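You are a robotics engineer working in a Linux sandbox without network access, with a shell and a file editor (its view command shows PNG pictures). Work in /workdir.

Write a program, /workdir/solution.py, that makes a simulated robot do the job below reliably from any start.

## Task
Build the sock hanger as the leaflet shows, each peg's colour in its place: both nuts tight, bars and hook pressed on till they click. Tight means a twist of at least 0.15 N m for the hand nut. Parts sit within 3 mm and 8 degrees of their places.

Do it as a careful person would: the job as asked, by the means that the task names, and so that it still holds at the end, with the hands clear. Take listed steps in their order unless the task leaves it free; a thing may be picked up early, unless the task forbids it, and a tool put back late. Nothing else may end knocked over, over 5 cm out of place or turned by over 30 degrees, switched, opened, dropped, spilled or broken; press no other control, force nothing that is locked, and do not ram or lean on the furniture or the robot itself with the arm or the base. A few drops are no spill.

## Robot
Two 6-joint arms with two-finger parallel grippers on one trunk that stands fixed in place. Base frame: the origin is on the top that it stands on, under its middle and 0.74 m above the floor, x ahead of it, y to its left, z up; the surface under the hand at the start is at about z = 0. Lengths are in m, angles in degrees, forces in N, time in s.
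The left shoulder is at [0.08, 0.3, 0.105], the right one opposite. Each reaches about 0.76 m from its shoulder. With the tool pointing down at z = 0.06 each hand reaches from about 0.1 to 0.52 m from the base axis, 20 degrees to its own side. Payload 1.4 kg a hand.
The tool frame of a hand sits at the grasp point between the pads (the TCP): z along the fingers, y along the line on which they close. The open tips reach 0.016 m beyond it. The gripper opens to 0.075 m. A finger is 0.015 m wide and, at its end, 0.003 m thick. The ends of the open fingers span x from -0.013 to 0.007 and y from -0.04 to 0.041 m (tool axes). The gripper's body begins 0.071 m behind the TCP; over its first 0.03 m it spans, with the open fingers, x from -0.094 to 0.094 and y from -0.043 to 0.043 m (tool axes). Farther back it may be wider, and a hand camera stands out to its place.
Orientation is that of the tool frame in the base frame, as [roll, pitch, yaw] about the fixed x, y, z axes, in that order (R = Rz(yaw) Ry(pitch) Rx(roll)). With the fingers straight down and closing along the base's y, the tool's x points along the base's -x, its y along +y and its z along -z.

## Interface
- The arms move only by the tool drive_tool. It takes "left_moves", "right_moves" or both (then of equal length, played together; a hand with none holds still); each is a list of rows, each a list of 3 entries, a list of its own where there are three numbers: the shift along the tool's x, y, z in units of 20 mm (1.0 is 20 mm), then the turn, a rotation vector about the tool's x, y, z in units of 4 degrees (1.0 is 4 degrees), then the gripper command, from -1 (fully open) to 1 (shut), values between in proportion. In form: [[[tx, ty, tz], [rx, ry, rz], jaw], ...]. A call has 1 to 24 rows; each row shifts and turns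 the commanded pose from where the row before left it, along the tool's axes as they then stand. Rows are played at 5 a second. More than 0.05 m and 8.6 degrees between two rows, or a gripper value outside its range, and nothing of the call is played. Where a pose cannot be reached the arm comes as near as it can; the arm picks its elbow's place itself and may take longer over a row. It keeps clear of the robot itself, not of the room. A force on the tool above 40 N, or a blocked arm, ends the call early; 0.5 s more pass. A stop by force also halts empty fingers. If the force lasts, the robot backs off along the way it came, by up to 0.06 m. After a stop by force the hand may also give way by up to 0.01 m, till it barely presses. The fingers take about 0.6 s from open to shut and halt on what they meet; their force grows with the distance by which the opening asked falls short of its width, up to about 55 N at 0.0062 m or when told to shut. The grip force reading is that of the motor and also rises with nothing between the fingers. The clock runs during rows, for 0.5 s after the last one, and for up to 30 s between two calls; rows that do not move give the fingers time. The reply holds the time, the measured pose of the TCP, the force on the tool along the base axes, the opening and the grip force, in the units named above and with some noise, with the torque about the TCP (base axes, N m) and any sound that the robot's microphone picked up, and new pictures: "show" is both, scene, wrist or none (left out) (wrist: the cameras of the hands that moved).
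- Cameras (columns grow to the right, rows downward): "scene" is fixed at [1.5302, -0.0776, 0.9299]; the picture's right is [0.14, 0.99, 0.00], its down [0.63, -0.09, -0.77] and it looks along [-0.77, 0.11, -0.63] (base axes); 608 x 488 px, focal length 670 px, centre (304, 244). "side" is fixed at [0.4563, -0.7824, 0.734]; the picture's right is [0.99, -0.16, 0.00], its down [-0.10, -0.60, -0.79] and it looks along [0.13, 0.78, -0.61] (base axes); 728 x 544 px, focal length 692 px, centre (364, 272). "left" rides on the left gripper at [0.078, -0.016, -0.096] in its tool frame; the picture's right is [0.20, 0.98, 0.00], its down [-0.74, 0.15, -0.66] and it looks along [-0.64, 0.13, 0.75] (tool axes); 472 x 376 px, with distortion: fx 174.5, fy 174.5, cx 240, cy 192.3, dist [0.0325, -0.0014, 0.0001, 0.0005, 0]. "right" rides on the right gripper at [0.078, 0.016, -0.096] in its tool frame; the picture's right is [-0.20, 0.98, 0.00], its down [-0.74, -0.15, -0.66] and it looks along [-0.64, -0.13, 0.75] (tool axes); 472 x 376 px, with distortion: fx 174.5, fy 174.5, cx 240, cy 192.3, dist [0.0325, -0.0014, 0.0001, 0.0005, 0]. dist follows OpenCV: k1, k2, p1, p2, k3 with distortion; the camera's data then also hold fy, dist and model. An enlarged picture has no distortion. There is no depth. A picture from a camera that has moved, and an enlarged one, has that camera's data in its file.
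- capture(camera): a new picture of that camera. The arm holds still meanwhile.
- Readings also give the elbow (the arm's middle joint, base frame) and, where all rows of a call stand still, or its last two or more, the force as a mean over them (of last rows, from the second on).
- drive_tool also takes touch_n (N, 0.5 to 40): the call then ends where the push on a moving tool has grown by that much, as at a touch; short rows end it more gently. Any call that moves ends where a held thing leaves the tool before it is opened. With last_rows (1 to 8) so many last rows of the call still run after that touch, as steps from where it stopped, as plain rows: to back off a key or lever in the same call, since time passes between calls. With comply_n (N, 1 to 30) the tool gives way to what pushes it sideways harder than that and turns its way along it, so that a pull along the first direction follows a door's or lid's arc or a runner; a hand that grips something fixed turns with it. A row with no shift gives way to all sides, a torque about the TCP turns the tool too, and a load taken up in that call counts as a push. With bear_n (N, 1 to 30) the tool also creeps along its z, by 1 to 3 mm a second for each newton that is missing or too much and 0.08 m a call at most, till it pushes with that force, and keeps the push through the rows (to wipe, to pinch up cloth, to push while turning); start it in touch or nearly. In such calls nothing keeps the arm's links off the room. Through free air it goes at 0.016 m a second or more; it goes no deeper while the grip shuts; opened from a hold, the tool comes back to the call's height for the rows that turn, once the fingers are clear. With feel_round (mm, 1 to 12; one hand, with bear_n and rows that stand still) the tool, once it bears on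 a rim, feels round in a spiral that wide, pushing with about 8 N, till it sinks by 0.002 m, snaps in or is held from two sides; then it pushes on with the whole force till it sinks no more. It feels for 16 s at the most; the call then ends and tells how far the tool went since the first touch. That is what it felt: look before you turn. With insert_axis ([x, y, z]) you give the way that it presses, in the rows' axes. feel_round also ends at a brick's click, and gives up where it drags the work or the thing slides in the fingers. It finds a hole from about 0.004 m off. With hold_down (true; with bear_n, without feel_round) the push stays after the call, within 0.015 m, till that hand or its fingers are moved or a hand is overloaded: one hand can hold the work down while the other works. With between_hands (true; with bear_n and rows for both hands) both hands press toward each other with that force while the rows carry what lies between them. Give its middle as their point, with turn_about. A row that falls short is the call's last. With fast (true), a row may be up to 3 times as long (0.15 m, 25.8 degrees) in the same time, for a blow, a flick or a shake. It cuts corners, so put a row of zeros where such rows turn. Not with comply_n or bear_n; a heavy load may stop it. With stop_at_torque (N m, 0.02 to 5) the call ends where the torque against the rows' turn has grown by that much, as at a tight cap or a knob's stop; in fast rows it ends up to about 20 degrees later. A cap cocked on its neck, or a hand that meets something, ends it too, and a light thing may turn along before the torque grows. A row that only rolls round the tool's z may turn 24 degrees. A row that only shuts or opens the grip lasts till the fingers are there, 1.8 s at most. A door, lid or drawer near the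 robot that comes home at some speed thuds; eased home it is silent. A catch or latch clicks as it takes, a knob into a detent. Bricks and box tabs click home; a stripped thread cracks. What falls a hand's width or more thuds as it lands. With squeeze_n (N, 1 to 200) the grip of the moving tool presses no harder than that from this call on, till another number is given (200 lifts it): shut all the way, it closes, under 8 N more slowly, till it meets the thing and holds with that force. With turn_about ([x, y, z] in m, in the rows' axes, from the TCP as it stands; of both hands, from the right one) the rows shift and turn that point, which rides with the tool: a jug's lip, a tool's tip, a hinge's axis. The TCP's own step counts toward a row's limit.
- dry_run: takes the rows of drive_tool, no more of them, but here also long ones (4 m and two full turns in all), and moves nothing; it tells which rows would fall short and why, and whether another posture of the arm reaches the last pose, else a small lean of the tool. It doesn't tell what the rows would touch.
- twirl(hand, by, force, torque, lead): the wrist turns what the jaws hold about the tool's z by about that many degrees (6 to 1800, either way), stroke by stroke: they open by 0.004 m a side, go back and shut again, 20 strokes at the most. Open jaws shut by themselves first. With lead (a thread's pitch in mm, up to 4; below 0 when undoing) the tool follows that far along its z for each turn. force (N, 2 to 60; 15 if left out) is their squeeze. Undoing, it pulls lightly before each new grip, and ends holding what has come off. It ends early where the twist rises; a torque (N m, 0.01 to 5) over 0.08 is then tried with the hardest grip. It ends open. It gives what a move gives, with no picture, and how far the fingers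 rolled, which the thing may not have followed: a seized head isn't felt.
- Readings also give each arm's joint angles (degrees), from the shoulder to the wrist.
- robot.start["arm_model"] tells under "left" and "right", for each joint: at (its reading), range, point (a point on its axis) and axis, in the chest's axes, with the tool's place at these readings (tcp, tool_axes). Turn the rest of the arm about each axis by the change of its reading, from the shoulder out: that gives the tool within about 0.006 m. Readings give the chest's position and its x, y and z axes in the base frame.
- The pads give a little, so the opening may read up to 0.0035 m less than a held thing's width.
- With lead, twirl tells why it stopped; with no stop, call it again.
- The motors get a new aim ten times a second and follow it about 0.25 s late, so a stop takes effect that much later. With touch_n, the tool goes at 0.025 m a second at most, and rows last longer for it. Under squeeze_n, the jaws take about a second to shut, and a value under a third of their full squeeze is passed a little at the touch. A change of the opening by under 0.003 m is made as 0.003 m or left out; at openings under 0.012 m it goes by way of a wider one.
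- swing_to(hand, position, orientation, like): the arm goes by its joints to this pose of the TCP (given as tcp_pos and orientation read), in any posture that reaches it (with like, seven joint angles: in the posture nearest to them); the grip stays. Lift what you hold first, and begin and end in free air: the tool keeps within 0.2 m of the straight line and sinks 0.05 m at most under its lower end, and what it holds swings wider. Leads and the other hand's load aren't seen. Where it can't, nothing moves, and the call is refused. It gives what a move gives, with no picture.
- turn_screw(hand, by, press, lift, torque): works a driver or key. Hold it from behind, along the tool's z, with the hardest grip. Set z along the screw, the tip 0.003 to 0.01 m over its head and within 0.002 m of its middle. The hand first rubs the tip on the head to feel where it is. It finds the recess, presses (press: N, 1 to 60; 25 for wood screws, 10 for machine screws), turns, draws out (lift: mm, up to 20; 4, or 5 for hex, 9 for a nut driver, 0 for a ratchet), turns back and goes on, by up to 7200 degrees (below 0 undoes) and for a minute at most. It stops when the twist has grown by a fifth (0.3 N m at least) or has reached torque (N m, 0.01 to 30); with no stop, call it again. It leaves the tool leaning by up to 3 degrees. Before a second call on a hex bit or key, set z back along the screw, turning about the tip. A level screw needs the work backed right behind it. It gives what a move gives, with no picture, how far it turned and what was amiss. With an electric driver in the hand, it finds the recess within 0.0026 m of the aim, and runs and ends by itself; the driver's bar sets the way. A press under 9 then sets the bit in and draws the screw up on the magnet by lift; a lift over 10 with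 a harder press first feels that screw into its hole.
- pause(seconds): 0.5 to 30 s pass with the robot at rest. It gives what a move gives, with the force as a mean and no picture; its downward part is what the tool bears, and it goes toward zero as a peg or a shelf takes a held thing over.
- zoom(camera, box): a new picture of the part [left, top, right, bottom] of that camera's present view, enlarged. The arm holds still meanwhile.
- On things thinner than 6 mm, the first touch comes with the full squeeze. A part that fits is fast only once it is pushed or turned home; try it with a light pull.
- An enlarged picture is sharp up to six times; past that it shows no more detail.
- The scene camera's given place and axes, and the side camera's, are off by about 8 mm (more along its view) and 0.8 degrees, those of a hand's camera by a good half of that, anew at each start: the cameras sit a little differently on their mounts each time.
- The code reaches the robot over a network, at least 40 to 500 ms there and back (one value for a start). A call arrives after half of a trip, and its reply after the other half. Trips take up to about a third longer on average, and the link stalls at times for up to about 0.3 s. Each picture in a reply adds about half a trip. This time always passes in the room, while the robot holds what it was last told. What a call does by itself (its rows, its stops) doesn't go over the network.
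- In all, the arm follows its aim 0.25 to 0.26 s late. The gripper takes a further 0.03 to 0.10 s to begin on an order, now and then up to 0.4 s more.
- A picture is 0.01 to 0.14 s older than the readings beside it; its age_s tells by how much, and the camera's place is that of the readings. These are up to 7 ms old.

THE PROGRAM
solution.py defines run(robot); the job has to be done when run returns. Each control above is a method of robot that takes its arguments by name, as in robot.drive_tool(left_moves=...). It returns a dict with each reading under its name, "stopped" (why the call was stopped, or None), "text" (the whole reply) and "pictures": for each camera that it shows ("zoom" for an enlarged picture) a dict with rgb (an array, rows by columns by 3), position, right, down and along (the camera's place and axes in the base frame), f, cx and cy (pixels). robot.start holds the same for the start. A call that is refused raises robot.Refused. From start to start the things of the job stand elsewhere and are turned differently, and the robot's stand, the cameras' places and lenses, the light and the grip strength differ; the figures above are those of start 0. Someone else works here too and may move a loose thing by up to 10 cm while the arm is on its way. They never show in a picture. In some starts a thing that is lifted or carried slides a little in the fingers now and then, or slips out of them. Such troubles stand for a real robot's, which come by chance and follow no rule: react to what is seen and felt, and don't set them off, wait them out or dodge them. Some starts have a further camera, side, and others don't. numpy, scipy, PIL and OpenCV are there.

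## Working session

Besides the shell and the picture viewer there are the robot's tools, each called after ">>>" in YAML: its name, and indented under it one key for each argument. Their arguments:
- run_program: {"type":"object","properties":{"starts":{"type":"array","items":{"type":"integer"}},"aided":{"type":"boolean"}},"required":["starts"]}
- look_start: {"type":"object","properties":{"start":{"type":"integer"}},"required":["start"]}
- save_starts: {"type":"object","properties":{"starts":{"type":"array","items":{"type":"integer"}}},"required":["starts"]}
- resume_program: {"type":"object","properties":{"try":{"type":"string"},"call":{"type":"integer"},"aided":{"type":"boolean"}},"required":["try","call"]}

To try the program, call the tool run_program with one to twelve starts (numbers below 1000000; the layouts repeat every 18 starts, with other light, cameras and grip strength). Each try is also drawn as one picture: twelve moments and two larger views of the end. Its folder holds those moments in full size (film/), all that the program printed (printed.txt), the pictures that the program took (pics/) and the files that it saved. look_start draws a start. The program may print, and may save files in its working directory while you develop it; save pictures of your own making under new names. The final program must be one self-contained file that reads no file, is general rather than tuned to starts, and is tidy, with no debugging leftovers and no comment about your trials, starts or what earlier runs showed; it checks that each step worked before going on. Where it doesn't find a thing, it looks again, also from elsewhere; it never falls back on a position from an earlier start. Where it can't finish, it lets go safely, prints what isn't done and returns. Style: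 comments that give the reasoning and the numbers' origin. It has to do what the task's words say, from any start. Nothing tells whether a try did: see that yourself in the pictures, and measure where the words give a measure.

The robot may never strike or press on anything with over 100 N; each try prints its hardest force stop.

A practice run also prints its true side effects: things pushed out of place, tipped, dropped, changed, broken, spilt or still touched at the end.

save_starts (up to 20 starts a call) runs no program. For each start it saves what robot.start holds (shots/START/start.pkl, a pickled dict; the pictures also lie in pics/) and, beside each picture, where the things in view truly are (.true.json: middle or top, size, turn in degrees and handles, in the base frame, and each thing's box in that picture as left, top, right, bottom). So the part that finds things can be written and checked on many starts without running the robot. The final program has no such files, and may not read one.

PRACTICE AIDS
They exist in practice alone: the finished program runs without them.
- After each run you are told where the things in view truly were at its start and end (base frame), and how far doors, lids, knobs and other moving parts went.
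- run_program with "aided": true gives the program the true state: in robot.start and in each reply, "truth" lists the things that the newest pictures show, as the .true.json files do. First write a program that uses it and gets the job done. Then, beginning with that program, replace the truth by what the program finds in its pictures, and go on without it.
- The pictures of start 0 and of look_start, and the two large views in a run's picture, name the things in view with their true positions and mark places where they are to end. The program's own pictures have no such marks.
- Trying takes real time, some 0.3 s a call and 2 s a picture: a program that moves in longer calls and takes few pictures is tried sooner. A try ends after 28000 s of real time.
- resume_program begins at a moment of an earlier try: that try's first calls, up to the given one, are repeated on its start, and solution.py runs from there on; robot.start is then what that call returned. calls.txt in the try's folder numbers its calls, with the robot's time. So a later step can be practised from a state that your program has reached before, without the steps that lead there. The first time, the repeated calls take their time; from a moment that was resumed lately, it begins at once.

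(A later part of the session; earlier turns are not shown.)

```bash
cd /workdir; cat src/75_finding.py
```

```text
# ---------------------------------------------------------------- finding things

def paint_distance(features, paint):
    """How unlike a paint each colour is, in standard deviations. Shade and sheen change the
    brightness and the saturation much, but the hue hardly at all."""
    nominal = PAINT_FEATURES[paint]
    vivid = np.linalg.norm(nominal[..., 1:], axis=-1)
    hue, off = unit(nominal[..., 1:]), features - nominal * (1, 0.8, 0.8)
    along = np.sum(off[..., 1:] * hue, -1)
    across = np.linalg.norm(off[..., 1:] - along[..., None] * hue, axis=-1)
    return np.sqrt((off[..., 0] / (0.11 + 0.28 * vivid)) ** 2 + (along / (0.05 + 0.18 * vivid)) ** 2 + (across / 0.05) ** 2)


class Clues:
    """A view at a third of its size, beside what the known things would look like in it."""

    def __init__(self, view, known=()):
        self.view, self.features = view, view.features(1.0)[1::3, 1::3]
        grid = np.stack(np.meshgrid(*(np.arange(1, size, 3) for size in view.size)), -1)
        self.rays = view.rays(grid.reshape(-1, 2))
        self.depth, self.paint = np.full(grid.shape[:2], np.inf), np.full(grid.shape[:2], -1)
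        self.explain(list(known) + view.shades)
        mat = self.paint == PAINTS.index('mat')
        if mat.mean() > 0.02:  # the mat is a neutral grey, so it shows the camera's colour cast
            self.features = self.features - np.median(self.features[mat] - PAINT_FEATURES[self.paint[mat]], 0) * np.float32([0, 1, 1])

    def explain(self, bodies):
        depth, paint = (hit.reshape(self.depth.shape) for hit in first_hits(bodies, self.view.eye.world()[:3, 3], self.rays))
        self.paint, self.depth = np.where(depth < self.depth, paint, self.paint), np.minimum(depth, self.depth)

    def seek(self, paint):
        """Rates each pixel, from -1 to 1, for showing this paint rather than what is known to be there."""
        paint = PAINTS.index(paint)
        known = np.where(self.paint < 0, 2.5, np.minimum(paint_distance(self.features, self.paint), 3))
        for ground in ('mat', 'table'):  # these shine, so they are compared with themselves, as a whole and nearby
            mask = self.paint == PAINTS.index(ground)
            if mask.any():
                blur = self.view.f / 3 * 0.02 / np.median(self.depth[mask])
                near = cv2.GaussianBlur(np.dstack([self.features, mask]) * mask[..., None], (0, 0), blur)[mask]
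                usual = np.array(np.broadcast_arrays(np.median(self.features[mask], 0), near[:, :3] / near[:, 3:]))
                known[mask] = np.minimum(np.linalg.norm(self.features[mask] - usual, axis=2).min(0) / 0.07, 3)
        self.rating = np.clip(np.maximum(known, 1.2) - np.maximum(paint_distance(self.features, paint), 1.2), -0.4, 1)
        alike = cv2.dilate((self.paint == paint).astype(np.uint8), np.ones((3, 3))) > 0
        self.rating[alike] = np.minimum(self.rating[alike], 0)
        wide = cv2.GaussianBlur(self.rating, (0, 0), self.view.f / 3 * 0.025 / np.median(self.depth[self.paint >= 0]))
        self.rating -= np.clip(2 * wide - 0.3, 0, np.maximum(self.rating, 0))  # no part is as big as a table or an arm

    def rate(self, points):
        """The rating at each point, or 0 where it can't be seen."""
        local = apply(inv(self.view.eye.world()), points).astype(np.float32)
        at = np.floor((self.view.centre + 0.5 + self.view.f * local[..., :2] / np.maximum(local[..., 2:], 0.01)) / 3).astype(int)
        inside = np.all((at >= 0) & (at < self.rating.shape[::-1]), -1)
        column, row = np.moveaxis(at * inside[..., None], -1, 0)
        return self.rating[row, column] * (inside & (np.linalg.norm(local, axis=-1) < self.depth[row, column] + 4 * MM))


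def merits(clues, Ts, points, weights=1.0):
    """How well the views agree with a thing's points, for each of a batch of its poses."""
    out = []
    for batch in np.array_split(Ts, len(Ts) // 4000 + 1):
        placed = points @ batch[:, :3, :3].transpose(0, 2, 1) + batch[:, None, :3, 3]
        out.append(sum(clue.rate(placed) for clue in clues))
    return np.mean(np.concatenate(out) * weights, 1)


def likeness(clues, Ts, name):
    """The merits of poses of a part. Its lit side tells most: in the shade, grey is as dark as the mat."""
    points, normals = CORES[name]
    lit = np.clip(Ts[:, 2, :3] @ normals.T + 0.25, 0, 1)
    return merits(clues, Ts, points, lit / lit.mean(1, keepdims=True))


def apart(places, merit, distance, most):
    """Indices of the best places, no two of them close together."""
    picks, left = [], np.argsort(-merit)
    while len(left) and len(picks) < most:
        picks.append(left[0])
        left = left[np.linalg.norm(places[left] - places[left[0]], axis=1) > distance]
    return picks


def core_points(shape, count=120):
    """Points just under the surface of a shape, and the way out from each."""
    points = np.random.default_rng(0).uniform(shape.low, shape.high, (40000, 3))
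    points = points[np.abs(shape.gap(points) + 1.2 * MM) < 0.7 * MM][:count]
    return points, unit(shape.gap(points[:, None] + 2.5 * MM * np.eye(3)) - shape.gap(points[:, None] - 2.5 * MM * np.eye(3)))


def patch(x, y, counts):
    """Points (m) of a grid over a level oblong (mm), and points 15 mm outside its rim."""
    xs, ys = (np.linspace(low + 15, high - 15, count) for (low, high), count in zip((x, y), counts))
    inside = [(a, b, 0) for a in xs for b in ys]
    outside = [(a, b, 0) for a in xs for b in (y[0] - 15, y[1] + 15)] + [(a, b, 0) for a in (x[0] - 15, x[1] + 15) for b in ys]
    return np.array(inside + outside) * MM, np.r_[np.ones(len(inside)), -np.ones(len(outside))]


PAGE = LEAFLET_BOARD @ pose(rot_z(math.pi) @ rot_x(90 * DEG))  # x to the reader's right, y up the page
SEATS = {'spine': [shift(z=SPINE_TOP * MM)],
         **dict.fromkeys(COLOURS, [shift(x * MM, k * RACK_PITCH * MM, RACK_TOP * MM) for x in RACK_ROWS for k in range(-2, 3)])}
KIT_LIST = ['spine'] + 4 * ['blue'] + 4 * ['yellow'] + 2 * ['red'] + 4 * ['bar'] + 2 * ['nut'] + ['post', 'hook']
RESTS = np.array([np.eye(3), rot_x(math.pi), rot_x(90 * DEG), rot_x(-90 * DEG), rot_y(90 * DEG), rot_y(-90 * DEG)])
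CELL = 3 * MM
CELLS = np.stack(np.meshgrid(np.arange(-0.5, 0.47, CELL), np.arange(-0.36, 0.19, CELL), [0.0], indexing='ij'), -1)[:, :, 0]
ON_MAT = np.all(np.abs(CELLS[..., :2]) < (0.37, 0.128), -1)
UNKNOWN_SHAPE = Shape([box(about(0, 740), about(0, 255), (0, SPINE_TOP + STUD_HEIGHT), 'clear', lines='none')])
# Postures with the hand off the tray and over the bare table, against which the black fingers show well.
ASIDE = {'left': [np.array([swing, -20, 95, 72, 0, 0]) * DEG for swing in (60, 40)],
         'right': [np.array([-40, -25, 75, pitch, yaw, 0]) * DEG for pitch, yaw in ((76, 0), (60, -15), (60, 15))]}
CORES = {name: core_points(SHAPES[name]) for name in KIT_LIST}
EYES = [[(x, BAR_EYE), (x, -BAR_EYE), (-x, -BAR_EYE), (-x, BAR_EYE)] for x in TENONS[::-1]] + [[(SPINE_EYE, 0), (-SPINE_EYE, 0)]]
PLAN_MIDDLE, PLAN_SCALE = np.array([100.8, 44.6]), 0.364
PART_PAINTS = {'spine': 'white', 'bar': 'teal', 'nut': 'orange', 'post': 'grey', 'hook': 'white', **{c: c for c in COLOURS}}


def spine_doubt(part=None):
    """The spine has little play in its cradle, but the weight of one peg rolls it by up to 6 degrees."""
    if part is not None and part.name in COLOURS:
        return spread((0.5, 0.7, 0.7), (2.5, 0.15, 0.1))
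    return spread((0.5, 0.3, 0.4), (0.4, 0.15, 0.1))


class Finder(Cell):
    def named(self, name, parent):
        return [thing for thing in self.things if thing.name == name and thing.parent is parent]

    # --- looking

    def sight(self, camera, part):
        """How many points of a part's outline a fixed camera would show, enlarged."""
        width, height = 6 * camera.size
        picture = {'rgb': np.broadcast_to(0, (height, width, 3)), 'f': 6 * camera.f, 'cx': width / 2, 'cy': height / 2}
        return Outline(View(picture, camera.frame), part, self.scene(), 6).plain.sum()

    def look(self, arm, region, free=(), witness=None, cameras=1, pressed=False, attempts=4):
        """Fits the hand and the free things to its camera's view of a region, and to the views of
        the fixed cameras that show most of the `witness`: the one lacks depth, the others detail."""
        fixed = [] if witness is None else sorted(self.fixed, key=lambda camera: -self.sight(camera, witness))[:cameras]
        steady = [] if pressed else self.kit()
        bodies = [thing for thing in self.things if thing in steady or set(thing.chain()) & set(free)]
        return self.fit([(camera, region) for camera in [arm.camera] + fixed], list(free), bodies, attempts)

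    def lookout(self, arm, point, earlier=()):
        """A pose of the hand, well clear of things, from which its camera sees a point past the
        fingers; if it can be, from another side than from the `earlier` places."""
        outward = math.atan2(*(point - arm.kin.base)[1::-1])
        best, others = (-math.inf, None), [body for body in self.scene() if body not in arm.bodies()]
        for turn, tilt, distance in itertools.product((0, -30, 30, -60, 60), (0, 15, 30, 45, 60), (0.25, 0.33, 0.42, 0.55)):
            rot = pointing(outward + turn * DEG, tilt * DEG)
            sight = rot @ rot_y(-17 * DEG)[:, 2]  # the middle of what the hand leaves free of the picture
            place = point - distance * sight
            T = pose(rot, place - rot @ arm.camera.frame.T[:3, 3])
            joints = arm.joints(T)[None]
            if arm.kin.margin(joints) < 8 * DEG:
                continue
            hidden = first_hits(others, place, unit(cube(point, 0.015) - place))[0] < distance - 0.04
            again = sum(max(0, sight @ unit(point - other)) ** 12 for other in earlier)
            merit = -8 * distance - abs(turn) / 100 - 4 * hidden.mean() - 4 * again
            if merit > best[0] and self.gaps(arm, joints, 0.03, self.other(arm).bodies(), reach=0.04).min() > 0.035:
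                best = (merit, T)
        return best

    # --- the tray and the leaflet

    def standing_places(self, clues, face, size, counts, most):
        """The likeliest poses of a big thing that stands on the table within the arms' reach and
        turns an oblong face to the camera."""
        points, weights = patch(*size, counts)
        points, clues = apply(face, points), [clues]
        x, y, yaw = np.reshape(np.meshgrid(np.arange(0.1, 0.8, 0.03), np.arange(-0.6, 0.7, 0.03), np.arange(0, 360, 8) * DEG), (3, -1))
        Ts = poses(turns(2, yaw), np.c_[x, y, 0 * x])
        Ts = Ts[np.sum((Ts @ face)[:, :3, 2] * unit(clues[0].view.eye.T[:3, 3] - Ts[:, :3, 3]), 1) > 0.15]
        for size in (1, 0.6, 0.3):
            best = Ts[np.argsort(-merits(clues, Ts, points, weights))[:300]]
            jitter = self.random.standard_normal((15, 300, 3)) * size
            Ts = (best @ poses(turns(2, jitter[..., 2] * 3 * DEG), jitter * (0.012, 0.012, 0))).reshape(-1, 4, 4)
        ends = np.c_[Ts[:, :2, 3], 0.2 * Ts[:, :2, 0]]
        return Ts[apart(ends, merits(clues, Ts, points, weights), 0.02, most)]

    def find_tray(self, camera):
        """The mat is a dark oblong on the light table; the holders on it tell its ends apart."""
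        clues = Clues(self.snap(camera))
        clues.rating = np.clip((np.percentile(clues.features[..., 0], 85) - 0.22 - clues.features[..., 0]) / 0.1, -1, 1)
        tray, told, best = Frame(np.eye(4), standing(10, 1.5), None, SHAPES['tray'], 'tray'), camera.frame.T, (0.45, None)
        for T in self.standing_places(clues, np.eye(4), (about(0, 740), about(0, 255)), (10, 4), 2):
            for turn in (0, math.pi):
                tray.T = T @ pose(rot_z(turn))
                support = Fit([clues.view], [tray], self.scene() + [tray], [camera.frame, tray]).solve().support()[0]
                best = best_of([best, (support, tray.T, camera.frame.T)])
                camera.frame.T = told
        say('tray', camera.name, best[0])
        return None if best[1] is None else best[1:]

    def find_leaflet(self):
        """The page is light and has print all over it."""
        clues = [Clues(self.snap(camera), self.stand) for camera in self.fixed]
        for clue in clues:
            light = clue.view.features(0.6)[..., 0]
            paper = cv2.morphologyEx(light, cv2.MORPH_CLOSE, np.ones((7, 7)))
            near = clue.view.f * 0.02 / np.linalg.norm(clue.view.eye.T[:3, 3] - self.tray.T[:3, 3])
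            ink = cv2.GaussianBlur(((paper - light > 0.06) & (paper > np.percentile(light, 85) - 0.15)).astype(np.float32), (0, 0), near)
            clue.rating = np.clip(np.minimum((paper - np.percentile(light, 85) + 0.2) / 0.08, ink / 0.04 - 1), -1, 1)[1::3, 1::3]
        leaflet, best = Frame(np.eye(4), standing(15, 4), None, SHAPES['leaflet'], 'leaflet'), (0.55, None)
        for clue in clues:
            for leaflet.T in self.standing_places(clue, PAGE, (about(0, LEAFLET_WIDTH), (0, LEAFLET_SLOPE)), (7, 5), 10):
                support, count = Fit([clue.view for clue in clues], [leaflet], self.scene() + [leaflet], [leaflet]).solve().support()
                best = best_of([best, (support * min(1, count / 100), leaflet.T)])
        say('leaflet', best[0])
        return best[1]

    def pin_to_robot(self):
        """The fixed cameras' places are told to some 2 cm. The arms' feet, whose places are
        exact, show by how much they, and with them the tray, have to be shifted."""
        robot = Frame(shift(*self.tray.T[:2, 3]), standing(20, 0.8))
        feet = [Frame(inv(robot.T) @ arm.foot.T, None, robot, FOOT_SHAPE) for arm in self.arms]
        scene = self.things + feet + [body for arm in self.arms for body in arm.bodies()]
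        for camera in self.fixed:
            view = self.snap(camera, cube(self.arms[0].foot.T[:3, 3] * (1, 1, 0), (0.09, 0.15, 0.02)))
            fit = Fit([view], feet, scene, [robot]).solve(4)
            say('pin', *fit.support(), fit.strayed() * MMD)
            if fit.rating() > 0.3:
                break
            fit.undo()
        for frame in [self.tray, self.leaflet] + [camera.frame for camera in self.fixed]:
            frame.T = fit.priors[0] @ inv(robot.T) @ frame.T

    def read_colours(self, camera):
        """The pegs' colours for each group of eyes, from the leaflet's view from above."""
        spots = [apply(self.leaflet.T @ PAGE, [(np.array(eye) * PLAN_SCALE + PLAN_MIDDLE + (dx, dy)).tolist() + [0]
                                               for eye in eyes for dx in (-1, 1) for dy in (-2, 2)] * np.full(3, MM))
                 for eyes in EYES]
        view = self.snap(camera, np.concatenate([cube(spot, 0.02) for spot in np.concatenate(spots)]))
        seen = [cv2.remap(view.features(0.8), view.pixels(points)[None].astype(np.float32), None, cv2.INTER_LINEAR) for points in spots]
        unlike = {order: [np.median(paint_distance(features, PAINTS.index(paint))) for features, paint in zip(seen, order)]
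                  for order in itertools.permutations(COLOURS)}
        best, second = sorted(unlike, key=lambda order: sum(unlike[order]))[:2]
        say('colours', best, np.array(unlike[best]), np.array(unlike[second]))
        return best if max(unlike[best]) < 3.5 and sum(unlike[second]) > sum(unlike[best]) + 3 else None

    # --- the parts

    def relief(self):
        """The height of what a part could lie on, over the cells of the tray's surroundings:
        once for all known things, and once without the high ones, under which a part can roll."""
        above = apply(self.tray.T, 100 * UP)
        rays = unit(apply(self.tray.T, CELLS.reshape(-1, 3)) - above)
        top = np.maximum(above[2] + rays[:, 2] * first_hits(self.things, above, rays)[0], 0).reshape(CELLS.shape[:2])
        return np.array([top, np.where(top > 0.04, MAT_TOP * MM, top)])

    def guesses(self, name, clues, area, rests):
        """Likely poses of a loose part in an area of the cells. Poses are drawn at random round the
        spots where the views agree on its colour, let down on what lies there, and the fittest breed."""
        shape, relief, to_tray, out = SHAPES[name], self.relief(), inv(self.tray.T), []

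        def dropped(Ts, layer):
            skin = apply(to_tray, SKINS[name] @ Ts[:, :3, :3].transpose(0, 2, 1) + Ts[:, None, :3, 3])
            cell = np.clip(np.rint((skin - CELLS[0, 0])[..., :2] / CELL).astype(int), 0, np.array(CELLS.shape[:2]) - 1)
            Ts[:, 2, 3] += np.max(relief[layer, cell[..., 0], cell[..., 1]] - skin[..., 2], 1) + shape.r.max()
            return Ts

        def drawn(seed, count):
            rot = turns(2, self.random.uniform(0, 2 * math.pi, count)) @ self.random.choice(rests, count)
            at_seed = np.einsum('nij,nj->ni', rot, self.random.choice(CORES[name][0], count))
            return dropped(poses(rot, spots[seed] - at_seed + self.random.normal(0, 3 * MM, (count, 3))), layers[seed])

        heights = np.arange(6 * MM, max(shape.high[2] - shape.low[2], 0.02), 0.01)
        some = area & np.all(np.indices(area.shape) % 2, 0)
        spots = CELLS[some] + UP * (relief[:, None, some, None] + heights[:, None, None])
        layers, spots = np.repeat((0, 1), spots[0].size // 3), apply(self.tray.T, spots.reshape(-1, 3))
        merit = merits(clues, poses(np.eye(3), spots), cube(np.zeros(3), 3 * MM)[[0, 3, 5, 6]]) + 0.01 * layers
        seeds = apart(spots, merit, 0.02, 30)
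        promise = np.array([likeness(clues, drawn(seed, 250), name).max() for seed in seeds])
        for seed in np.array(seeds)[apart(spots[seeds], promise, max(0.025, 0.5 * shape.radius), 5)]:
            Ts = drawn(seed, 1500)
            for size in 0.7 ** np.arange(6):
                best = Ts[np.argsort(-likeness(clues, Ts, name))[:40]]
                steps = self.random.normal(0, size * 4 * MM, (8, 40, 3))
                rot = turns(2, 2 * steps[..., 2] / shape.radius) @ best[:, :3, :3]
                young = poses(rot, best[:, :3, 3] + (best[:, :3, :3] - rot) @ shape.middle + steps)
                Ts = np.r_[best, dropped(young.reshape(-1, 4, 4), layers[seed])]
                if size > 0.6:
                    out += list(Ts[apart(Ts[:, :3, :3].reshape(-1, 9), likeness(clues, Ts, name), 1.5, 3)[1:]])
            out.append(Ts[np.argmax(likeness(clues, Ts, name))])
        return np.reshape(out, (-1, 4, 4))

    def proof(self, part, clues):
        """Fits a part to the views' edges, and rates it by these and by its colour."""
        fit = Fit([clue.view for clue in clues], [part], self.things + self.stand + [part], [part]).solve()
        return fit.rating() + 0.3 * min(1.0, likeness(clues, part.T[None], part.name)[0])

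    def likeliest(self, name, clues, near=np.zeros(3), reach=math.inf, enough=0.85, seats=()):
        """The rating and pose of the part of this kind that the views show best among what is not yet known.
        A true pose rates about 1 and a false one about 0.5. Of poses that fit about as well, the plainest
        wins: in a seat, upright, level, askew."""
        for clue in clues:
            clue.seek(PART_PAINTS[name])
        part, found = Frame(np.eye(4), spread(0.4, 0.5), None, SHAPES[name], name), [(0.0, None)]
        seats = np.array(list(seats) + [self.tray.T @ seat for seat in SEATS.get(name, ())])
        if len(seats):
            part.T = seat = seats[np.argmax(likeness(clues, seats, name))]
            rating = self.proof(part, clues)
            found.append((rating + 0.15 * (rating > 0.65), seat))
        around = np.linalg.norm(apply(self.tray.T, CELLS)[..., :2] - near[:2], axis=2) < reach
        turn = 3 * MM / part.shape.radius / DEG
        for area, upright in itertools.product((around & ON_MAT, around & ~ON_MAT), (True, False)):
            if area.sum() < 20 or best_of(found)[0] > enough:
                continue
            # A bar's two faces look alike, so it is never taken to lie on its back.
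            Ts, level = self.guesses(name, clues, area, RESTS[:1] if upright else RESTS[1 + (name == 'bar'):]), []
            for part.T in Ts[np.argsort(-likeness(clues, Ts, name))[:10]]:
                axes = block_diag(part.T[:3, :3], part.T[:3, :3])
                part.cov = axes.T @ standing(2.5, turn) @ axes
                level.append((self.proof(part, clues) + 0.06 + 0.06 * upright, part.T))
            found += level
            part.cov = spread(2.5, 1.5 * turn)
            for _, part.T in sorted(level, key=lambda entry: -entry[0])[:4 * (best_of(found)[0] < enough)]:
                found.append((self.proof(part, clues), part.T))
        say('locate', name, round(best_of(found)[0], 2), None if len(found) == 1 else pose_step(self.tray.world(), best_of(found)[1]) * MMD)
        return best_of(found)

    def locate(self, name, clues, least, **limits):
        rating, T = self.likeliest(name, clues, **limits)
        if rating < least:
            return None
        part = self.add(name, inv(self.tray.T) @ T, self.tray)
        for clue in clues:
            clue.explain([part])
        return part

    def keepsake(self, view):
        """Clues from a view, which stay true when the arms move on."""
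        view.eye = Frame(view.eye.world())
        view.shades = [Frame(body.world(), shape=body.shape) for arm in self.arms for body in arm.bodies()]
        return Clues(view, self.things + self.stand)

    def fixed_clues(self, regions, free=()):
        clues = []
        for camera in self.fixed:
            fit = self.fit([(camera, region) for region in regions], list(free), self.kit())
            self.keep(fit)
            clues += [self.keepsake(view) for view in fit.views]
        return clues

    def hand_clues(self, arms, point, size, earlier=()):
        """Takes a hand to where it overlooks a point; what it sees of known things also calibrates it."""
        places = [clue.view.eye.T[:3, 3] for clue in earlier]
        _, T, arm = best_of([(*self.lookout(arm, point, places), arm) for arm in arms])
        if T is None:
            return []
        try:
            self.rest(self.other(arm))
            self.travel(arm, T, 0.03)
        except Trouble as trouble:
            print(trouble)
            return []
        fit = self.fit([(arm.camera, None), (arm.camera, cube(point, (size, size, 0.04)))], [], self.kit())
        self.keep(fit)
        return [self.keepsake(fit.views[1])]

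    def find_furniture(self):
        """Finds the tray and the leaflet, and brings the fixed cameras into one frame with the tray."""
        seen = {camera: self.find_tray(camera) for camera in self.fixed}
        seen = {camera: result for camera, result in seen.items() if result}
        if not seen:
            return False
        self.things, self.fixed = [], list(seen)
        self.tray = self.add('tray', seen[self.fixed[0]][0])
        for camera, (tray, eye) in seen.items():
            camera.frame.T, camera.frame.cov = self.tray.T @ inv(tray) @ eye, spread((3, 3, 8), 0.3)
        leaflet = self.find_leaflet()
        if leaflet is not None:
            self.leaflet = self.add('leaflet', leaflet)
        return leaflet is not None

    def survey(self):
        """Finds everything, and calibrates the hand cameras and the left arm on the way."""
        left, right = self.arms
        for posture in (left.joints(shift(z=0.04) @ left.hand.T), self.HOME['left'], None):
            if self.find_furniture():
                break
            if posture is None:
                raise Trouble('the tray and the leaflet are not both to be seen')
            self.travel(left, posture)
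        self.pin_to_robot()

        # Till the parts are found, the arms keep out of the whole space that they could fill.
        self.stand.append(Frame(np.eye(4), None, self.tray, UNKNOWN_SHAPE))
        left.slide(shift(z=0.04) @ left.hand.T)
        right.slide(shift(0, -0.01, 0.03) @ right.hand.T)
        for arm in (right, left):
            if not any(self.travel(arm, posture) or self.find_mount(arm) for posture in ASIDE[arm.side]):
                raise Trouble(f'the {arm.side} camera does not show its fingers')

        on_tray = lambda x: apply(self.tray.T, (x, 0, 0.04))
        clues = self.fixed_clues([apply(self.tray.T, cube((x, 0, 0.05), (0.2, 0.14, 0.05))) for x in (-0.2, 0.2)])
        missing = [name for name in KIT_LIST if name not in SEATS or not self.locate(name, clues, 0.85, reach=0)]
        for least, spots in ((0.85, (-0.3, 0.05)), (0.85, (-0.33,)), (0.82, (-0.1, -0.3)), (0.78, (0.2, -0.33))):
            for x in spots if missing else ():
                clues += self.hand_clues([left], on_tray(x), 0.13, clues)
            missing = [name for name in missing if not self.locate(name, clues, least)]
        self.stand.pop()
        if missing:
            raise Trouble('not found: ' + ', '.join(missing))
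        self.spine = self.named('spine', self.tray)[0]

    def seek(self, part, seats):
        """Looks for a lost part in ever wider circles round where it last was."""
        clues, last = [], part.world()[:3, 3] * (1, 1, 0) + 0.05 * UP
        for least, size in ((0.85, 0.14), (0.75, 0.14), (0.7, 0.25), (0.62, 0.45)):
            limits = dict(near=last, reach=1.4 * size, enough=1.1)
            self.spine.cov = spine_doubt(part)
            clues += self.fixed_clues([cube(last, (size, size, 0.05))], [self.spine])
            rating, T = self.likeliest(part.name, clues, seats=[base.world() @ T for base, T in seats], **limits)
            spot = (apply(T, part.shape.middle), part.shape.radius + 0.04) if rating > 0.65 else (last, size)
            clues += self.hand_clues(self.arms, *spot, clues)
            rating, T = self.likeliest(part.name, clues, seats=[base.world() @ T for base, T in seats], **limits)
            if rating > least:
                part.T, part.parent = inv(self.tray.T) @ T, self.tray
                return True
        return False

    def refind(self, part, seats):
        """Finds a part that has slipped or been moved, which may be in one of the seats (a base and a pose
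        on it each), and then any loose neighbour that is no longer where it was."""
        self.things.remove(part)
        self.refit_tray()
        views = [self.snap(camera, cube(part.world()[:3, 3] * (1, 1, 0.4), (0.16, 0.16, 0.05))) for camera in self.fixed]
        strays = []
        for thing in self.things:
            if thing.parent is self.tray and thing.name not in SEATS:
                thing.cov = spread(1.5, 1.5)
                fit = Fit(views, [thing], self.scene(), [thing]).solve()
                fit.undo()
                strays += [thing] * (not fit.shows(thing, 0.45))
        say('strays', [thing.name for thing in strays])
        self.things = [thing for thing in self.things if thing not in strays]
        found = self.seek(part, seats)
        self.things.append(part)
        for thing in strays:
            self.seek(thing, [(thing.parent, thing.T)])
            self.things.append(thing)
        if not found:
            raise Trouble(f'the {part.name} is not to be found')
```

```bash
cd /workdir; cat src/70_cell.py; cat src/60_arm.py
```

```text
# ---------------------------------------------------------------- the workplace

def cube(middle, half):
    return np.asarray(middle) + np.array(list(np.ndindex(2, 2, 2))) * 2 * np.asarray(half) - half


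def spaced(path, step):
    """The same path of joints in even steps."""
    done = np.r_[0, np.cumsum(np.linalg.norm(np.diff(path, axis=0) * (1, 1, 1, 0.6, 0.6, 0.4), axis=1) + 1e-9)]
    marks = np.linspace(0, done[-1], int(done[-1] / step) + 3)
    return np.transpose([np.interp(marks, done, column) for column in path.T])


def relaxed(path, faults):
    """Bends a path, like a taut string, away from where it has faults (Gauss-Newton)."""
    for turn in range(26):
        path = spaced(path, max(5 - 0.17 * turn, 2.2 - 0.02 * turn) * DEG)
        trials = path[1:-1, None] + 0.002 * np.eye(7, 6, -1)
        miss = faults(trials.reshape(-1, 6)).reshape(len(trials), 7, -1) + 4 * MM
        if turn > 15 and miss.max() < 2.5 * MM:
            break
        weight = (miss[:, :1] > 0) / np.sqrt(1 + np.sum(miss[:, :1] > 0, 2, keepdims=True))
        rates = (miss[:, 1:] - miss[:, :1]) / 0.002 * weight
        bend = np.diff(np.eye(len(path)), 2, axis=0)
        tension = 0.002 * np.kron(bend.T @ bend + 0.01 * np.eye(len(path)), np.eye(6))[6:-6, 6:-6]
        pull = (rates @ (miss[:, :1] * weight).transpose(0, 2, 1)).ravel() + 0.002 * (bend.T @ bend @ path)[1:-1].ravel()
        step = np.linalg.solve(block_diag(*(rates @ rates.transpose(0, 2, 1))) + tension + 0.001 * np.eye(len(pull)), pull)
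        path[1:-1] -= np.clip(step, -5 * DEG, 5 * DEG).reshape(-1, 6)
    return path


class Cell:
    """All that is known of the workplace, with the means to look at it and to move in it."""

    # Postures in which an arm is well out of the other one's way.
    HOME = {'left': np.array([-6, -25, 75, 76, 0, 0]) * DEG, 'right': np.array([-45, 20, 55, 80, 0, 0]) * DEG}

    def __init__(self, robot):
        self.robot, pictures = robot, robot.start['pictures']
        self.arms = [Arm(robot, side) for side in ('left', 'right')]
        self.fixed = [Camera(name, pictures[name], Frame(camera_pose(pictures[name]), spread((8, 8, 14), 0.8)))
                      for name in ('scene', 'side') if name in pictures]
        self.stand = [Frame(np.eye(4), shape=TRUNK_SHAPE, name='trunk')] + [arm.foot for arm in self.arms]
        self.things, self.random = [], np.random.default_rng(0)

    def add(self, name, T, parent=ROOM):
        self.things.append(Frame(T, None, parent, SHAPES[name], name))
        return self.things[-1]

    def other(self, arm):
        return self.arms[arm is self.arms[0]]

    def kit(self):
        return [thing for thing in self.things if thing.name != 'leaflet']

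    def scene(self):
        return self.things + self.stand + [body for arm in self.arms for body in arm.bodies()]

    # --- looking

    def snap(self, camera, points=None):
        """An enlarged picture of the region that holds these points (the whole view if left out)."""
        arm = next((arm for arm in self.arms if arm.camera is camera), None)
        if arm and crook(arm.q) < 40 * DEG:
            self.robot.pause(seconds=0.8)  # an outstretched arm quivers after a move
        box = [0, 0, *map(int, camera.size)] if points is None else camera.box_round(points)
        picture = self.robot.zoom(camera=camera.name, box=box)['pictures']['zoom']
        if arm:
            q = arm.kin.joints(camera_pose(picture) @ inv(arm.told_mount))
            arm.set_joints(q if np.all(np.abs(q - arm.q) < 2 * DEG) else arm.q)
        return View(picture, camera.frame)

    def refit_tray(self):
        """The tray slides a little under side loads, and more if something catches on it."""
        region = apply(self.tray.T, cube((0, 0, 0.06), (0.3, 0.12, 0.06)))
        views = [self.snap(camera, region) for camera in self.fixed]
        for doubt, tries in ((4, 1), (15, 4), (40, 6)):
            self.tray.cov = standing(doubt, doubt / 4)
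            fit = Fit(views, self.kit(), self.scene(), [self.tray]).solve(tries)
            say('tray', pose_step(fit.priors[0], self.tray.T) * MMD)
            if fit.agrees():
                return
            fit.undo()

    def fit(self, shots, free, bodies, attempts=4):
        """Takes pictures (each shot is a camera and a region), and fits the `free` frames to them, and with
        these the cameras and hands concerned. If the views don't bear that out, it waits till all is still
        and tries harder with new ones, then looks whether the tray has slid, then doubts the hands."""
        views = [self.snap(*shot) for shot in shots]
        eyes = [view.eye for view in views]
        arms = {arm: arm.cov for arm in self.arms if any(arm.hand in frame.chain() for frame in eyes + bodies)}
        free = [arm.hand for arm in arms] + [camera.frame for camera in self.fixed if camera.frame in eyes] + free
        unsure = any(np.trace(arm.hand.cov[:3, :3]) > (8 * MM) ** 2 for arm in arms)
        for attempt in range(attempts if arms else 2):
            if attempt == 1:
                self.robot.pause(seconds=1.5)
                views = [self.snap(*shot) for shot in shots]
            if attempt == 2:
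                self.refit_tray()
            if attempt == 3:
                views = views + [self.snap(arm.camera) for arm in arms if arm.camera.frame in eyes]
                for arm in arms:
                    arm.trust(arm.cov + arm.first_cov)
            fit = Fit(views, bodies, self.scene(), free).solve(5 if attempt or unsure else 1)
            if fit.agrees():
                return fit
            fit.undo()
        for arm, cov in arms.items():
            arm.trust(cov)
        return fit

    def keep(self, fit, body=None, least=0.4):
        """Undoes a fit that is not borne out or doesn't show the body. Else the hands and the fixed cameras
        are calibrated by it, though not beyond some tenths of a millimetre, as the shapes have their faults."""
        if not (fit.agrees() and fit.shows(body, least)):
            fit.undo()
            return False
        for arm in self.arms:
            if arm.hand in fit.free:
                info = np.linalg.inv(fit.cov_of(arm.hand) + spread(0.25, 0.1)) + 0.02 * np.linalg.inv(arm.hand.cov)
                arm.learn_place(fit.priors[fit.free.index(arm.hand)], np.linalg.inv(info))
        for camera in self.fixed:
            if camera.frame in fit.free:
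                camera.frame.cov = fit.cov_of(camera.frame) + spread((0.3, 0.3, 1), 0.02)
        return True

    def find_mount(self, arm):
        """The fingers, open and nearly shut, show where the camera truly sits on the hand."""
        for opening in (FULL_OPENING, 0.02):
            arm.set_jaws(opening)
            tips = np.concatenate([apply(finger.world(), cube((-0.02, 0, -0.012), (0.032, 0.014, 0.034))) for finger in arm.fingers])
            fit = Fit([self.snap(arm.camera, tips)], arm.fingers, self.scene(), [arm.camera.frame]).solve()
            if fit.support()[0] < 0.4:
                fit.undo()
                return False
            arm.camera.frame.cov = fit.cov + spread(0.4, 0.1)
        return True

    # --- moving

    def gaps(self, arm, joints, opening, ignore=(), load=None, reach=0.03):
        """The gap from each point of an arm and its load to all else, for a batch of true joints."""
        tools, links = arm.layout(joints)
        skin = arm.skin(opening)
        if load is not None:
            skin = np.r_[skin, apply(load.T, SKINS[load.name])]
        points = skin @ tools[:, :3, :3].transpose(0, 2, 1) + tools[:, None, :3, 3]
        shoulder, upper = links[:, :1], unit(links[:, 3:4] - links[:, :1])
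        along = np.clip(np.sum((points - shoulder) * upper, 2, keepdims=True), 0, UPPER_ARM)
        own = np.linalg.norm(points - shoulder - along * upper, axis=2) - LINK_RADIUS - 8 * MM
        of_skin = np.minimum(np.minimum(points[..., 2], own), reach)
        of_links = np.full(links.shape[:2], reach + LINK_RADIUS)
        low, high = points.min(1), points.max(1)
        for body in self.scene():
            if body in ignore or body is arm.load or body in arm.bodies():
                continue
            T = body.world()
            corners = apply(T, cube(body.shape.middle, (body.shape.high - body.shape.low) / 2))
            near = np.nonzero(np.all((high > corners.min(0) - reach) & (low < corners.max(0) + reach), 1))[0]
            if len(near):
                of_skin[near] = np.minimum(of_skin[near], body.shape.gap(apply(inv(T), points[near]), reach))
            if body is not arm.foot and corners[:, 2].max() > 0.135:
                of_links = np.minimum(of_links, body.shape.gap(apply(inv(T), links), reach + LINK_RADIUS))
        if load is not None and load.shape.radius > 0.15:
            T = tools @ load.T
            of_links = np.minimum(of_links, load.shape.gap((links - T[:, None, :3, 3]) @ T[:, :3, :3], reach + LINK_RADIUS))
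        return np.c_[of_skin, of_links - LINK_RADIUS]

    def route(self, arm, goal, opening, room, lean=math.pi):
        """A path of true joints that keeps `room` from things (near its ends, what these have)
        and leans the hand by no more than `lean`."""
        start = arm.joints()
        ends = np.array([start, goal])
        had, tips = self.gaps(arm, ends, opening, load=arm.load, reach=room), arm.kin.tool(ends)
        play = min(4 * DEG, *arm.kin.margin(ends))

        def faults(joints):
            """By how much each demand is missed, in metres or, for angles, as an arc of 0.2 m."""
            tools = arm.kin.tool(joints)
            away = np.linalg.norm(tools[:, None, :3, 3] - tips[:, :3, 3], axis=2)
            need = np.minimum(room, (had.min(1) - 4 * MM + 0.12 * away).min(1))
            leaning = np.arccos(np.clip((tools[:, :3, :3] @ tips[0, 2, :3])[:, 2], -1, 1))
            return np.c_[need[:, None] - self.gaps(arm, joints, opening, load=arm.load, reach=room + 6 * MM),
                         0.2 * (leaning - lean), 0.2 * (play - 2 * DEG - arm.kin.margin(joints))]

        # Drawing the shoulder back raises the hand from any posture.
        arches = [np.array([start, start - back, goal - back, goal]) for back in np.outer((0, 6, 12, 22), np.eye(6)[1] * DEG)]
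        for k, arch in enumerate(arches + arches[::-1]):
            path = spaced(arch if k < len(arches) else relaxed(arch, faults), 1.5 * DEG)
            if all(faults(path[i::5]).max() < max(MM, (k - 3) * 0.13 * had.min()) for i in range(min(5, len(path)))):
                return path
        raise Trouble(f'no free way for the {arm.side} arm')

    def travel(self, arm, T, opening=None, pace=1.0, room=0.018, lean=math.pi):
        goal = arm.joints(T) if np.ndim(T) == 2 else T
        if arm.kin.margin(goal) < -3 * DEG:
            raise Trouble(f'out of the {arm.side} arm\'s reach')
        path = self.route(arm, goal, max(arm.width, opening or 0), room, lean)
        if opening is not None:
            arm.jaw = 1 - 2 * opening / FULL_OPENING
        reply = arm.follow(path, pace)
        if reply['stopped']:
            raise Trouble(f'the {arm.side} arm was stopped: {reply["stopped"]}')

    def rest(self, arm):
        if np.abs(arm.joints() - self.HOME[arm.side]).max() > 3 * DEG:
            self.travel(arm, self.HOME[arm.side])


# ---------------------------------------------------------------- the arms

class Trouble(Exception):
    """A step did not work out."""


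class Camera:
    def __init__(self, name, picture, frame):
        self.name, self.frame = name, frame
        self.f, self.centre = picture['f'], np.array([picture['cx'], picture['cy']])
        self.size = np.array(np.shape(picture['rgb'])[1::-1])

    def box_round(self, points):
        """The part of the picture that holds these points, in the picture's own shape."""
        local = apply(inv(self.frame.world()), points)
        pixels = np.clip(self.centre + self.f * local[:, :2] / np.maximum(local[:, 2:], 0.01), 0, self.size)
        half = self.size / 2 * np.clip(np.max(np.ptp(pixels, axis=0) / self.size), 1 / 6, 1)
        middle = np.clip((pixels.min(0) + pixels.max(0)) / 2, half, self.size - half)
        return [int(round(v)) for v in (*(middle - half), *(middle + half))]


class Arm:
    """Joint vectors come in three kinds: as aimed (`aim`), as read (`q`), and as they truly are.
    Friction parts the first two; offsets, sag and play part the last two."""

    STIFFNESS = np.array([80, 80, 80, 10, 10, 10])  # N m a radian, from pressing on the mat
    MASSES = np.array([1.3, 0.85, 0.8, 0.8])  # kg, rough: the three links and the hand
    # How far a joint's aim is ahead of it, when it comes to rest going back and going forth.
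    LAG = np.array([[-0.25, -1.3, -0.7, -0.64, -0.37, -0.25], [0.25, 0.75, 0.42, 0.22, 0.31, 0.25]]) * DEG
    BAND = (LAG[1] - LAG[0]) / 2
    SCATTER = np.array([0.1, 0.13, 0.4, 0.38, 0.1, 0.1]) * DEG  # how much that differs from move to move
    BASE, OFFSET, SAG, SLACK, PLAY = (slice(i, i + 6) for i in range(0, 30, 6))
    SLACK_SIZE = np.array([0.135, 0.01, 0.01, 0.01, 0.06, 0.05]) * DEG  # weight takes it up in the middle joints
    PLAY_SIZE = np.array([0.1, 0.15, 0.2, 0.3, 0.25, 0.25]) * DEG
    ERROR_SIZES = np.r_[np.array([14, 8, 4]) * MM, np.array([0.4, 0.5, 1]) * DEG, np.array([0.5, 0.7, 0.7, 3, 1.8, 2.8]) * DEG,
                        np.array([0.01, 0.1, 0.15, 0.8, 0.8, 0.8]) * DEG, 0.5 * SLACK_SIZE, PLAY_SIZE]

    def __init__(self, robot, side):
        start, self.robot, self.side = robot.start, robot, side
        self.kin = Kinematics(start['arm_model'][side], start['chest position'])
        if side == 'right':
            self.kin.low[0] = -48 * DEG  # any farther, the hand is past the table's edge, among things that aren't mapped
        self.errors, self.slack = np.zeros(30), np.zeros(6)
        self.errors[self.SLACK] = self.SLACK_SIZE
        self.errors[self.SAG] = np.array([0, 0.1, 0.15, 0.6, 0.6, 0.6]) * DEG
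        self.lag, self.lag_var = self.LAG.copy(), np.tile(0.3 * self.BAND, (2, 1)) ** 2

        self.hand = Frame(self.tool_reading(start), name=side)
        self.told_mount = inv(self.hand.T) @ camera_pose(start['pictures'][side])
        self.camera = Camera(side, start['pictures'][side], Frame(self.told_mount.copy(), spread(5, 0.5), self.hand))
        self.palm = Frame(np.eye(4), None, self.hand, palm_shape(self.told_mount), 'palm')
        self.palm_skin = self.palm.shape.skin(16 * MM)
        self.extremes = np.concatenate([self.palm.shape.solids[0].corners[4:], self.palm.shape.solids[-1].corners[::2]])
        self.fingers = [Frame(np.eye(4), None, self.hand, FINGER_SHAPES[s], 'finger') for s in (-1, 1)]
        self.links = [Frame(np.eye(4), shape=shape, name='link') for shape in LINK_SHAPES]
        self.foot = Frame(shift(*self.kin.base), shape=FOOT_SHAPE, name='foot')
        self.aim, self.jaw, self.load, self.held = None, -1.0, None, 0.0
        self.bear()

        # The hand is degrees off its reading; yet pointing down straight ahead, its tips are off by millimetres only.
        self.q = self.seen_at = self.kin.joints(self.hand.T) * (0, 1, 1, 1, 0, 0)
        cov, rates = np.diag(self.ERROR_SIZES ** 2), self.error_rates()[:3]
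        self.cov = self.first_cov = cov - cov @ rates.T @ np.linalg.solve(rates @ cov @ rates.T + (7 * MM) ** 2 * np.eye(3), rates @ cov)
        self.strayed = 0.0
        self.read(start)

    def bodies(self):
        return [self.palm] + self.fingers + self.links

    # --- where the hand truly is

    def bear(self, force=(0, 0, 0), point=(0, 0, 0)):
        """From now on the joints are aimed so as to stand a force (base axes) at a point of the tool."""
        self.outer = np.array(force, float), np.array(point, float)

    def outer_torques(self, q):
        force, point = self.outer
        return force @ self.kin.jacobian(q, apply(self.kin.tool(q), point))[:3]

    def strength(self, q, point):
        """How hard a point of the tool can press down. A joint that is aimed 23 degrees past its place
        counts as blocked, and the robot stops at 40 N, which its reading reaches some newtons early."""
        levers = self.kin.jacobian(q, apply(self.kin.tool(q), point))[2]
        return min(34.0, 20 * DEG / np.abs(levers / self.STIFFNESS).max())

    def torques(self, q):
        T, points, axes = self.kin.chain(q)
        centres = np.r_[(points[1:4] + points[2:5]) / 2, [apply(T, (-0.035, 0, -0.1))]]
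        weights = np.einsum('jk,jmk->jm', axes, np.cross(centres - points[:, None], -9.81 * UP)) * self.MASSES
        return np.sum(weights * (np.arange(4) >= np.array([0, 0, 1, 2, 3, 3])[:, None]), 1) + self.outer_torques(q)

    def bend(self, q, way=0):
        """True joints less read ones. In its gear's slack a joint lags the way that it last went."""
        return (self.errors[self.OFFSET] + self.errors[self.PLAY] + self.errors[self.SAG] * self.torques(q)
                - self.errors[self.SLACK] * np.where(way, way, self.slack))

    def base(self):
        return step_pose(shift(*self.kin.base), self.errors[self.BASE]) @ shift(*-self.kin.base)

    def joints(self, tools=None):
        """True joints for true tool poses (the present one if left out)."""
        return self.kin.joints(inv(self.base()) @ (self.hand.T if tools is None else tools))

    def reading_for(self, true, way=0):
        return true - self.bend(true - self.bend(self.q), way)

    def error_rates(self):
        """How the hand moves, along its own axes, with each of the errors."""
        true = self.q + self.bend(self.q)
        T, J = self.kin.tool(true), self.kin.jacobian(true)
        base = np.eye(6)
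        base[:3, 3:] = np.cross(np.eye(3), T[:3, 3] - self.kin.base).T
        return np.kron(np.eye(2), T[:3, :3].T) @ np.c_[base, J, J * self.torques(self.q), -J * self.slack, J]

    def set_joints(self, q):
        # What the other errors leave over holds for some 20 degrees round the posture of the last look.
        strayed = max(self.strayed, np.abs(q - self.seen_at).max())
        scale = np.ones(30)
        scale[self.PLAY] = kept = math.exp((self.strayed - strayed) / (20 * DEG))
        moved = np.abs(q - self.q).max() > 0.1 * DEG
        self.errors, self.cov, self.strayed = self.errors * scale, self.cov * np.outer(scale, scale), strayed
        self.cov[self.PLAY, self.PLAY] += np.diag(self.PLAY_SIZE ** 2) * (1 - kept ** 2 + 0.04 * moved)
        self.slack = np.clip(self.slack + (q - self.q) / self.SLACK_SIZE, -1, 1)
        self.q = q
        self.place()

    def place(self):
        T, points, axes = self.kin.chain(self.q + self.bend(self.q))
        H = self.error_rates()
        self.hand.T, self.hand.cov = self.base() @ T, H @ self.cov @ H.T + spread(0.05, 0.02)
        for link, a, b in zip(self.links, points[1:], points[2:]):
            link.T = self.base() @ pose(np.c_[np.cross(axes[1], unit(b - a)), axes[1], unit(b - a)], a)

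    def learn_place(self, before, cov):
        """Takes a fitted pose of the hand (it was thought at `before`) into the errors."""
        gain = self.cov @ self.error_rates().T @ np.linalg.inv(self.hand.cov)
        fitted = self.hand.T
        self.cov = self.cov - gain @ (self.hand.cov - cov) @ gain.T
        self.errors = self.errors + gain @ pose_step(before, fitted)
        self.place()
        self.errors[self.PLAY] += np.nan_to_num(self.joints(fitted) - self.joints())
        self.seen_at, self.strayed = self.q, 0.0
        self.place()

    def trust(self, cov):
        self.cov = cov
        self.place()

    def tool_reading(self, reply):
        angles = Rotation.from_euler('xyz', reply[self.side + '_orientation'], degrees=True)
        return pose(angles.as_matrix(), reply[self.side + '_tcp_pos'])

    def read(self, reply):
        # The tool's pose is told ten times finer than the joint angles are.
        q = self.kin.joints(self.tool_reading(reply))
        told = self.kin.from_reading(reply[self.side + '_joint angles'])
        self.set_joints(q if np.all(np.abs(q - told) < 0.5 * DEG) else told)
        self.width, self.force = reply[self.side + '_grip_width'], np.array(reply[self.side + '_wrist_force'])
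        self.torque = np.array(reply[self.side + '_wrist_torque'])
        for finger, side in zip(self.fingers, (-1, 1)):
            finger.T = shift(y=side * self.width / 2)

    # --- the arm as an obstacle

    def skin(self, opening):
        return np.concatenate([self.palm_skin] + [FINGER_SKINS[s] + (0, s * opening / 2, 0) for s in (-1, 1)])

    def layout(self, joints):
        """Tool poses, and points along the links, for a batch of true joints."""
        tools, points, _ = self.kin.chain(joints)
        parts = np.linspace(0, 1, 6)[:, None, None, None]
        along = points[:, 1:4] + parts * (points[:, 2:5] - points[:, 1:4])
        return self.base() @ tools, apply(self.base(), np.moveaxis(along, 0, 1).reshape(len(tools), -1, 3))

    # --- moving

    def raised(self, T, height):
        """A tool pose lifted by the shoulder alone. Unlike a straight lift, this is never out of reach."""
        out, base = unit((apply(T, -TCP_FROM_WRIST) - self.kin.base) * (1, 1, 0)), shift(*self.kin.base)
        return base @ pose(rot_exp(np.cross(out, UP) * height / (out @ (T[:3, 3] - self.kin.base)))) @ inv(base) @ T

    def hover(self, T):
        """Where the open fingers are clear of what they hold at T."""
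        return self.raised(T @ shift(z=-0.008), 0.022)

    def aim_for(self, q, way=0):
        """The aim that brings the readings to q, for joints that come moving this way (-1, 0 or 1)."""
        back, forth = self.lag
        return q + (back + forth + way * (forth - back)) / 2 - self.outer_torques(q) / self.STIFFNESS

    def learn_lag(self, before, way):
        """Each joint that was sent one way shows how far it trails that way (a Kalman filter for each)."""
        self.lag_var += min(1.0, 0.003 + np.abs(self.q - before).max() / (60 * DEG)) * (0.15 * self.BAND) ** 2
        if self.aim is not None:
            gain = self.lag_var / (self.lag_var + self.SCATTER ** 2) * (np.array([[-1], [1]]) == way)
            miss = np.clip(self.aim - self.aim_for(self.q, way), -3 * self.SCATTER, 3 * self.SCATTER)
            self.lag = np.clip(self.lag + gain * miss, self.LAG - self.BAND, self.LAG + self.BAND)
            self.lag_var *= 1 - gain

    def swing(self, aim):
        """Sets the joints' aim outright, whatever it was before."""
        T = self.kin.tool(aim)
        reply = self.robot.swing_to(hand=self.side, position=T[:3, 3].tolist(), like=self.kin.to_reading(aim),
                                    orientation=Rotation.from_matrix(T[:3, :3]).as_euler('xyz', degrees=True).tolist())
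        self.aim = aim
        return self.took(reply)

    def regain_aim(self):
        """Rows start from the aim, so a lost one is set anew; failing that, it is close to the readings."""
        if self.aim is None:
            with contextlib.suppress(self.robot.Refused):
                self.swing(self.aim_for(self.q))
        if self.aim is None:
            self.aim = self.aim_for(self.q)

    def took(self, reply):
        self.read(reply)
        if reply['stopped'] or any(key.startswith(self.side + ' hand out of reach') for key in reply):
            self.aim = None  # the robot has changed the aim, and doesn't tell to what
        if self.load is not None and ('left the tool' in str(reply['stopped']) or self.width < min(2 * MM, self.held - MM)):
            part, self.load = self.load, None
            part.T, part.parent = part.world(), ROOM
            self.bear()
            raise Trouble(f'the {part.name} slipped from the fingers')
        return reply

    def nudge(self, T, free=True):
        """One step to a tool pose, each joint aimed past its mark by what friction holds back.
        A joint that is right already is aimed at its place, where friction keeps it."""
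        true = self.joints(T)
        if self.kin.margin(true) < -6 * DEG:
            raise Trouble(f'out of the {self.side} arm\'s reach')
        before, step = self.q, self.reading_for(true) - self.q
        way = np.sign(step) * (np.abs(step) > 0.3 * self.SCATTER)
        try:
            reply = self.swing(self.aim_for(self.reading_for(true, way), way))
        except self.robot.Refused as refusal:
            raise Trouble(f'the {self.side} arm would not move ({refusal})')
        self.learn_lag(before, way * free)
        return reply

    def settle(self, T, within=1.5 * MM, tries=6):
        """Nudges till the TCP is this close to a pose along each axis; every step scatters a little."""
        for _ in range(tries):
            turn = np.linalg.norm(pose_step(self.hand.T, T)[3:])
            if np.all(np.abs(T[:3, 3] - self.hand.T[:3, 3]) < within) and turn < 1.5 * DEG:
                break
            self.nudge(T)

    def play(self, aims, **options):
        """Plays joint aims as rows; an aim that is the present one holds still."""
        self.regain_aim()
        aims = list(aims)
        while True:
            tools = self.kin.tool(np.array([self.aim] + aims))
            steps = [np.round(pose_step(a, b), 9) for a, b in zip(tools, tools[1:])]
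            long = [np.linalg.norm(s[:3]) > 0.049 or np.linalg.norm(s[3:]) > 8.5 * DEG for s in steps]
            if not any(long):
                break
            i = long.index(True)
            aims.insert(i, (([self.aim] + aims)[i] + aims[i]) / 2)
        rows = [[(s[:3] / 0.02).tolist(), (s[3:] / (4 * DEG)).tolist(), float(self.jaw)] for s in steps]
        for first in range(0, len(rows), 24):
            try:
                reply = self.robot.drive_tool(**{self.side + '_moves': rows[first:first + 24]}, **options)
            except self.robot.Refused as refusal:
                raise Trouble(f'the {self.side} arm would not move ({refusal})')
            self.aim = aims[:first + 24][-1]
            self.took(reply)
            if self.aim is None:
                break
        return reply

    def follow(self, path, pace=1.0, free=True, **options):
        """Goes along a dense path of true joints, easing in and out."""
        tools = self.kin.tool(path)
        steps = np.array([pose_step(a, b) for a, b in zip(tools, tools[1:])])
        cost = np.maximum(np.linalg.norm(steps[:, :3], axis=1) / 0.038, np.linalg.norm(steps[:, 3:], axis=1) / (6.5 * DEG))
        done = np.r_[0, np.cumsum(np.maximum(cost, np.abs(np.diff(path, axis=0)).max(1) / (9 * DEG)) + 1e-9)] / pace
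        count = 2
        while True:
            speed = np.minimum(1, np.minimum(0.45 * np.arange(1, count + 1), 0.3 * np.arange(count, 0, -1)))
            if speed.sum() >= done[-1]:
                break
            count += 1
        marks = np.cumsum(speed) / speed.sum() * done[-1]
        before, way, aims = self.q, np.zeros(6), []
        stuck = before
        for true in np.transpose([np.interp(marks, done, column) for column in path.T]):
            want = self.reading_for(true)
            way = np.where(np.abs(want - stuck) > 0.15 * DEG, np.sign(want - stuck), way)
            stuck = np.where(np.abs(want - stuck) > 0.15 * DEG, want, stuck)
            aims.append(np.clip(self.aim_for(self.reading_for(true, way), way), self.kin.low, self.kin.high))
        reply = self.play(aims, **options)
        self.slack = np.where(way, way, self.slack)
        self.place()
        self.learn_lag(before, way * free)
        return reply

    def line(self, A, B):
        """True joints along the straight way between two tool poses."""
        step = pose_step(A, B)
        count = int(max(np.linalg.norm(step[:3]) / 0.012, np.linalg.norm(step[3:]) / (3 * DEG))) + 2
        return self.joints(np.array([step_pose(A, part * step) for part in np.linspace(0, 1, count)]))

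    def slide(self, T, pace=0.6, **options):
        path = self.line(self.hand.T, T)
        if self.kin.margin(path).min() < -6 * DEG:
            raise Trouble(f'out of the {self.side} arm\'s reach')
        return self.follow(path, pace, **options)

    def set_jaws(self, opening, squeeze=None):
        self.jaw = float(np.clip(1 - 2 * opening / FULL_OPENING, -1, 1))
        self.regain_aim()
        return self.play([self.aim], **({'squeeze_n': squeeze} if squeeze else {}))
```

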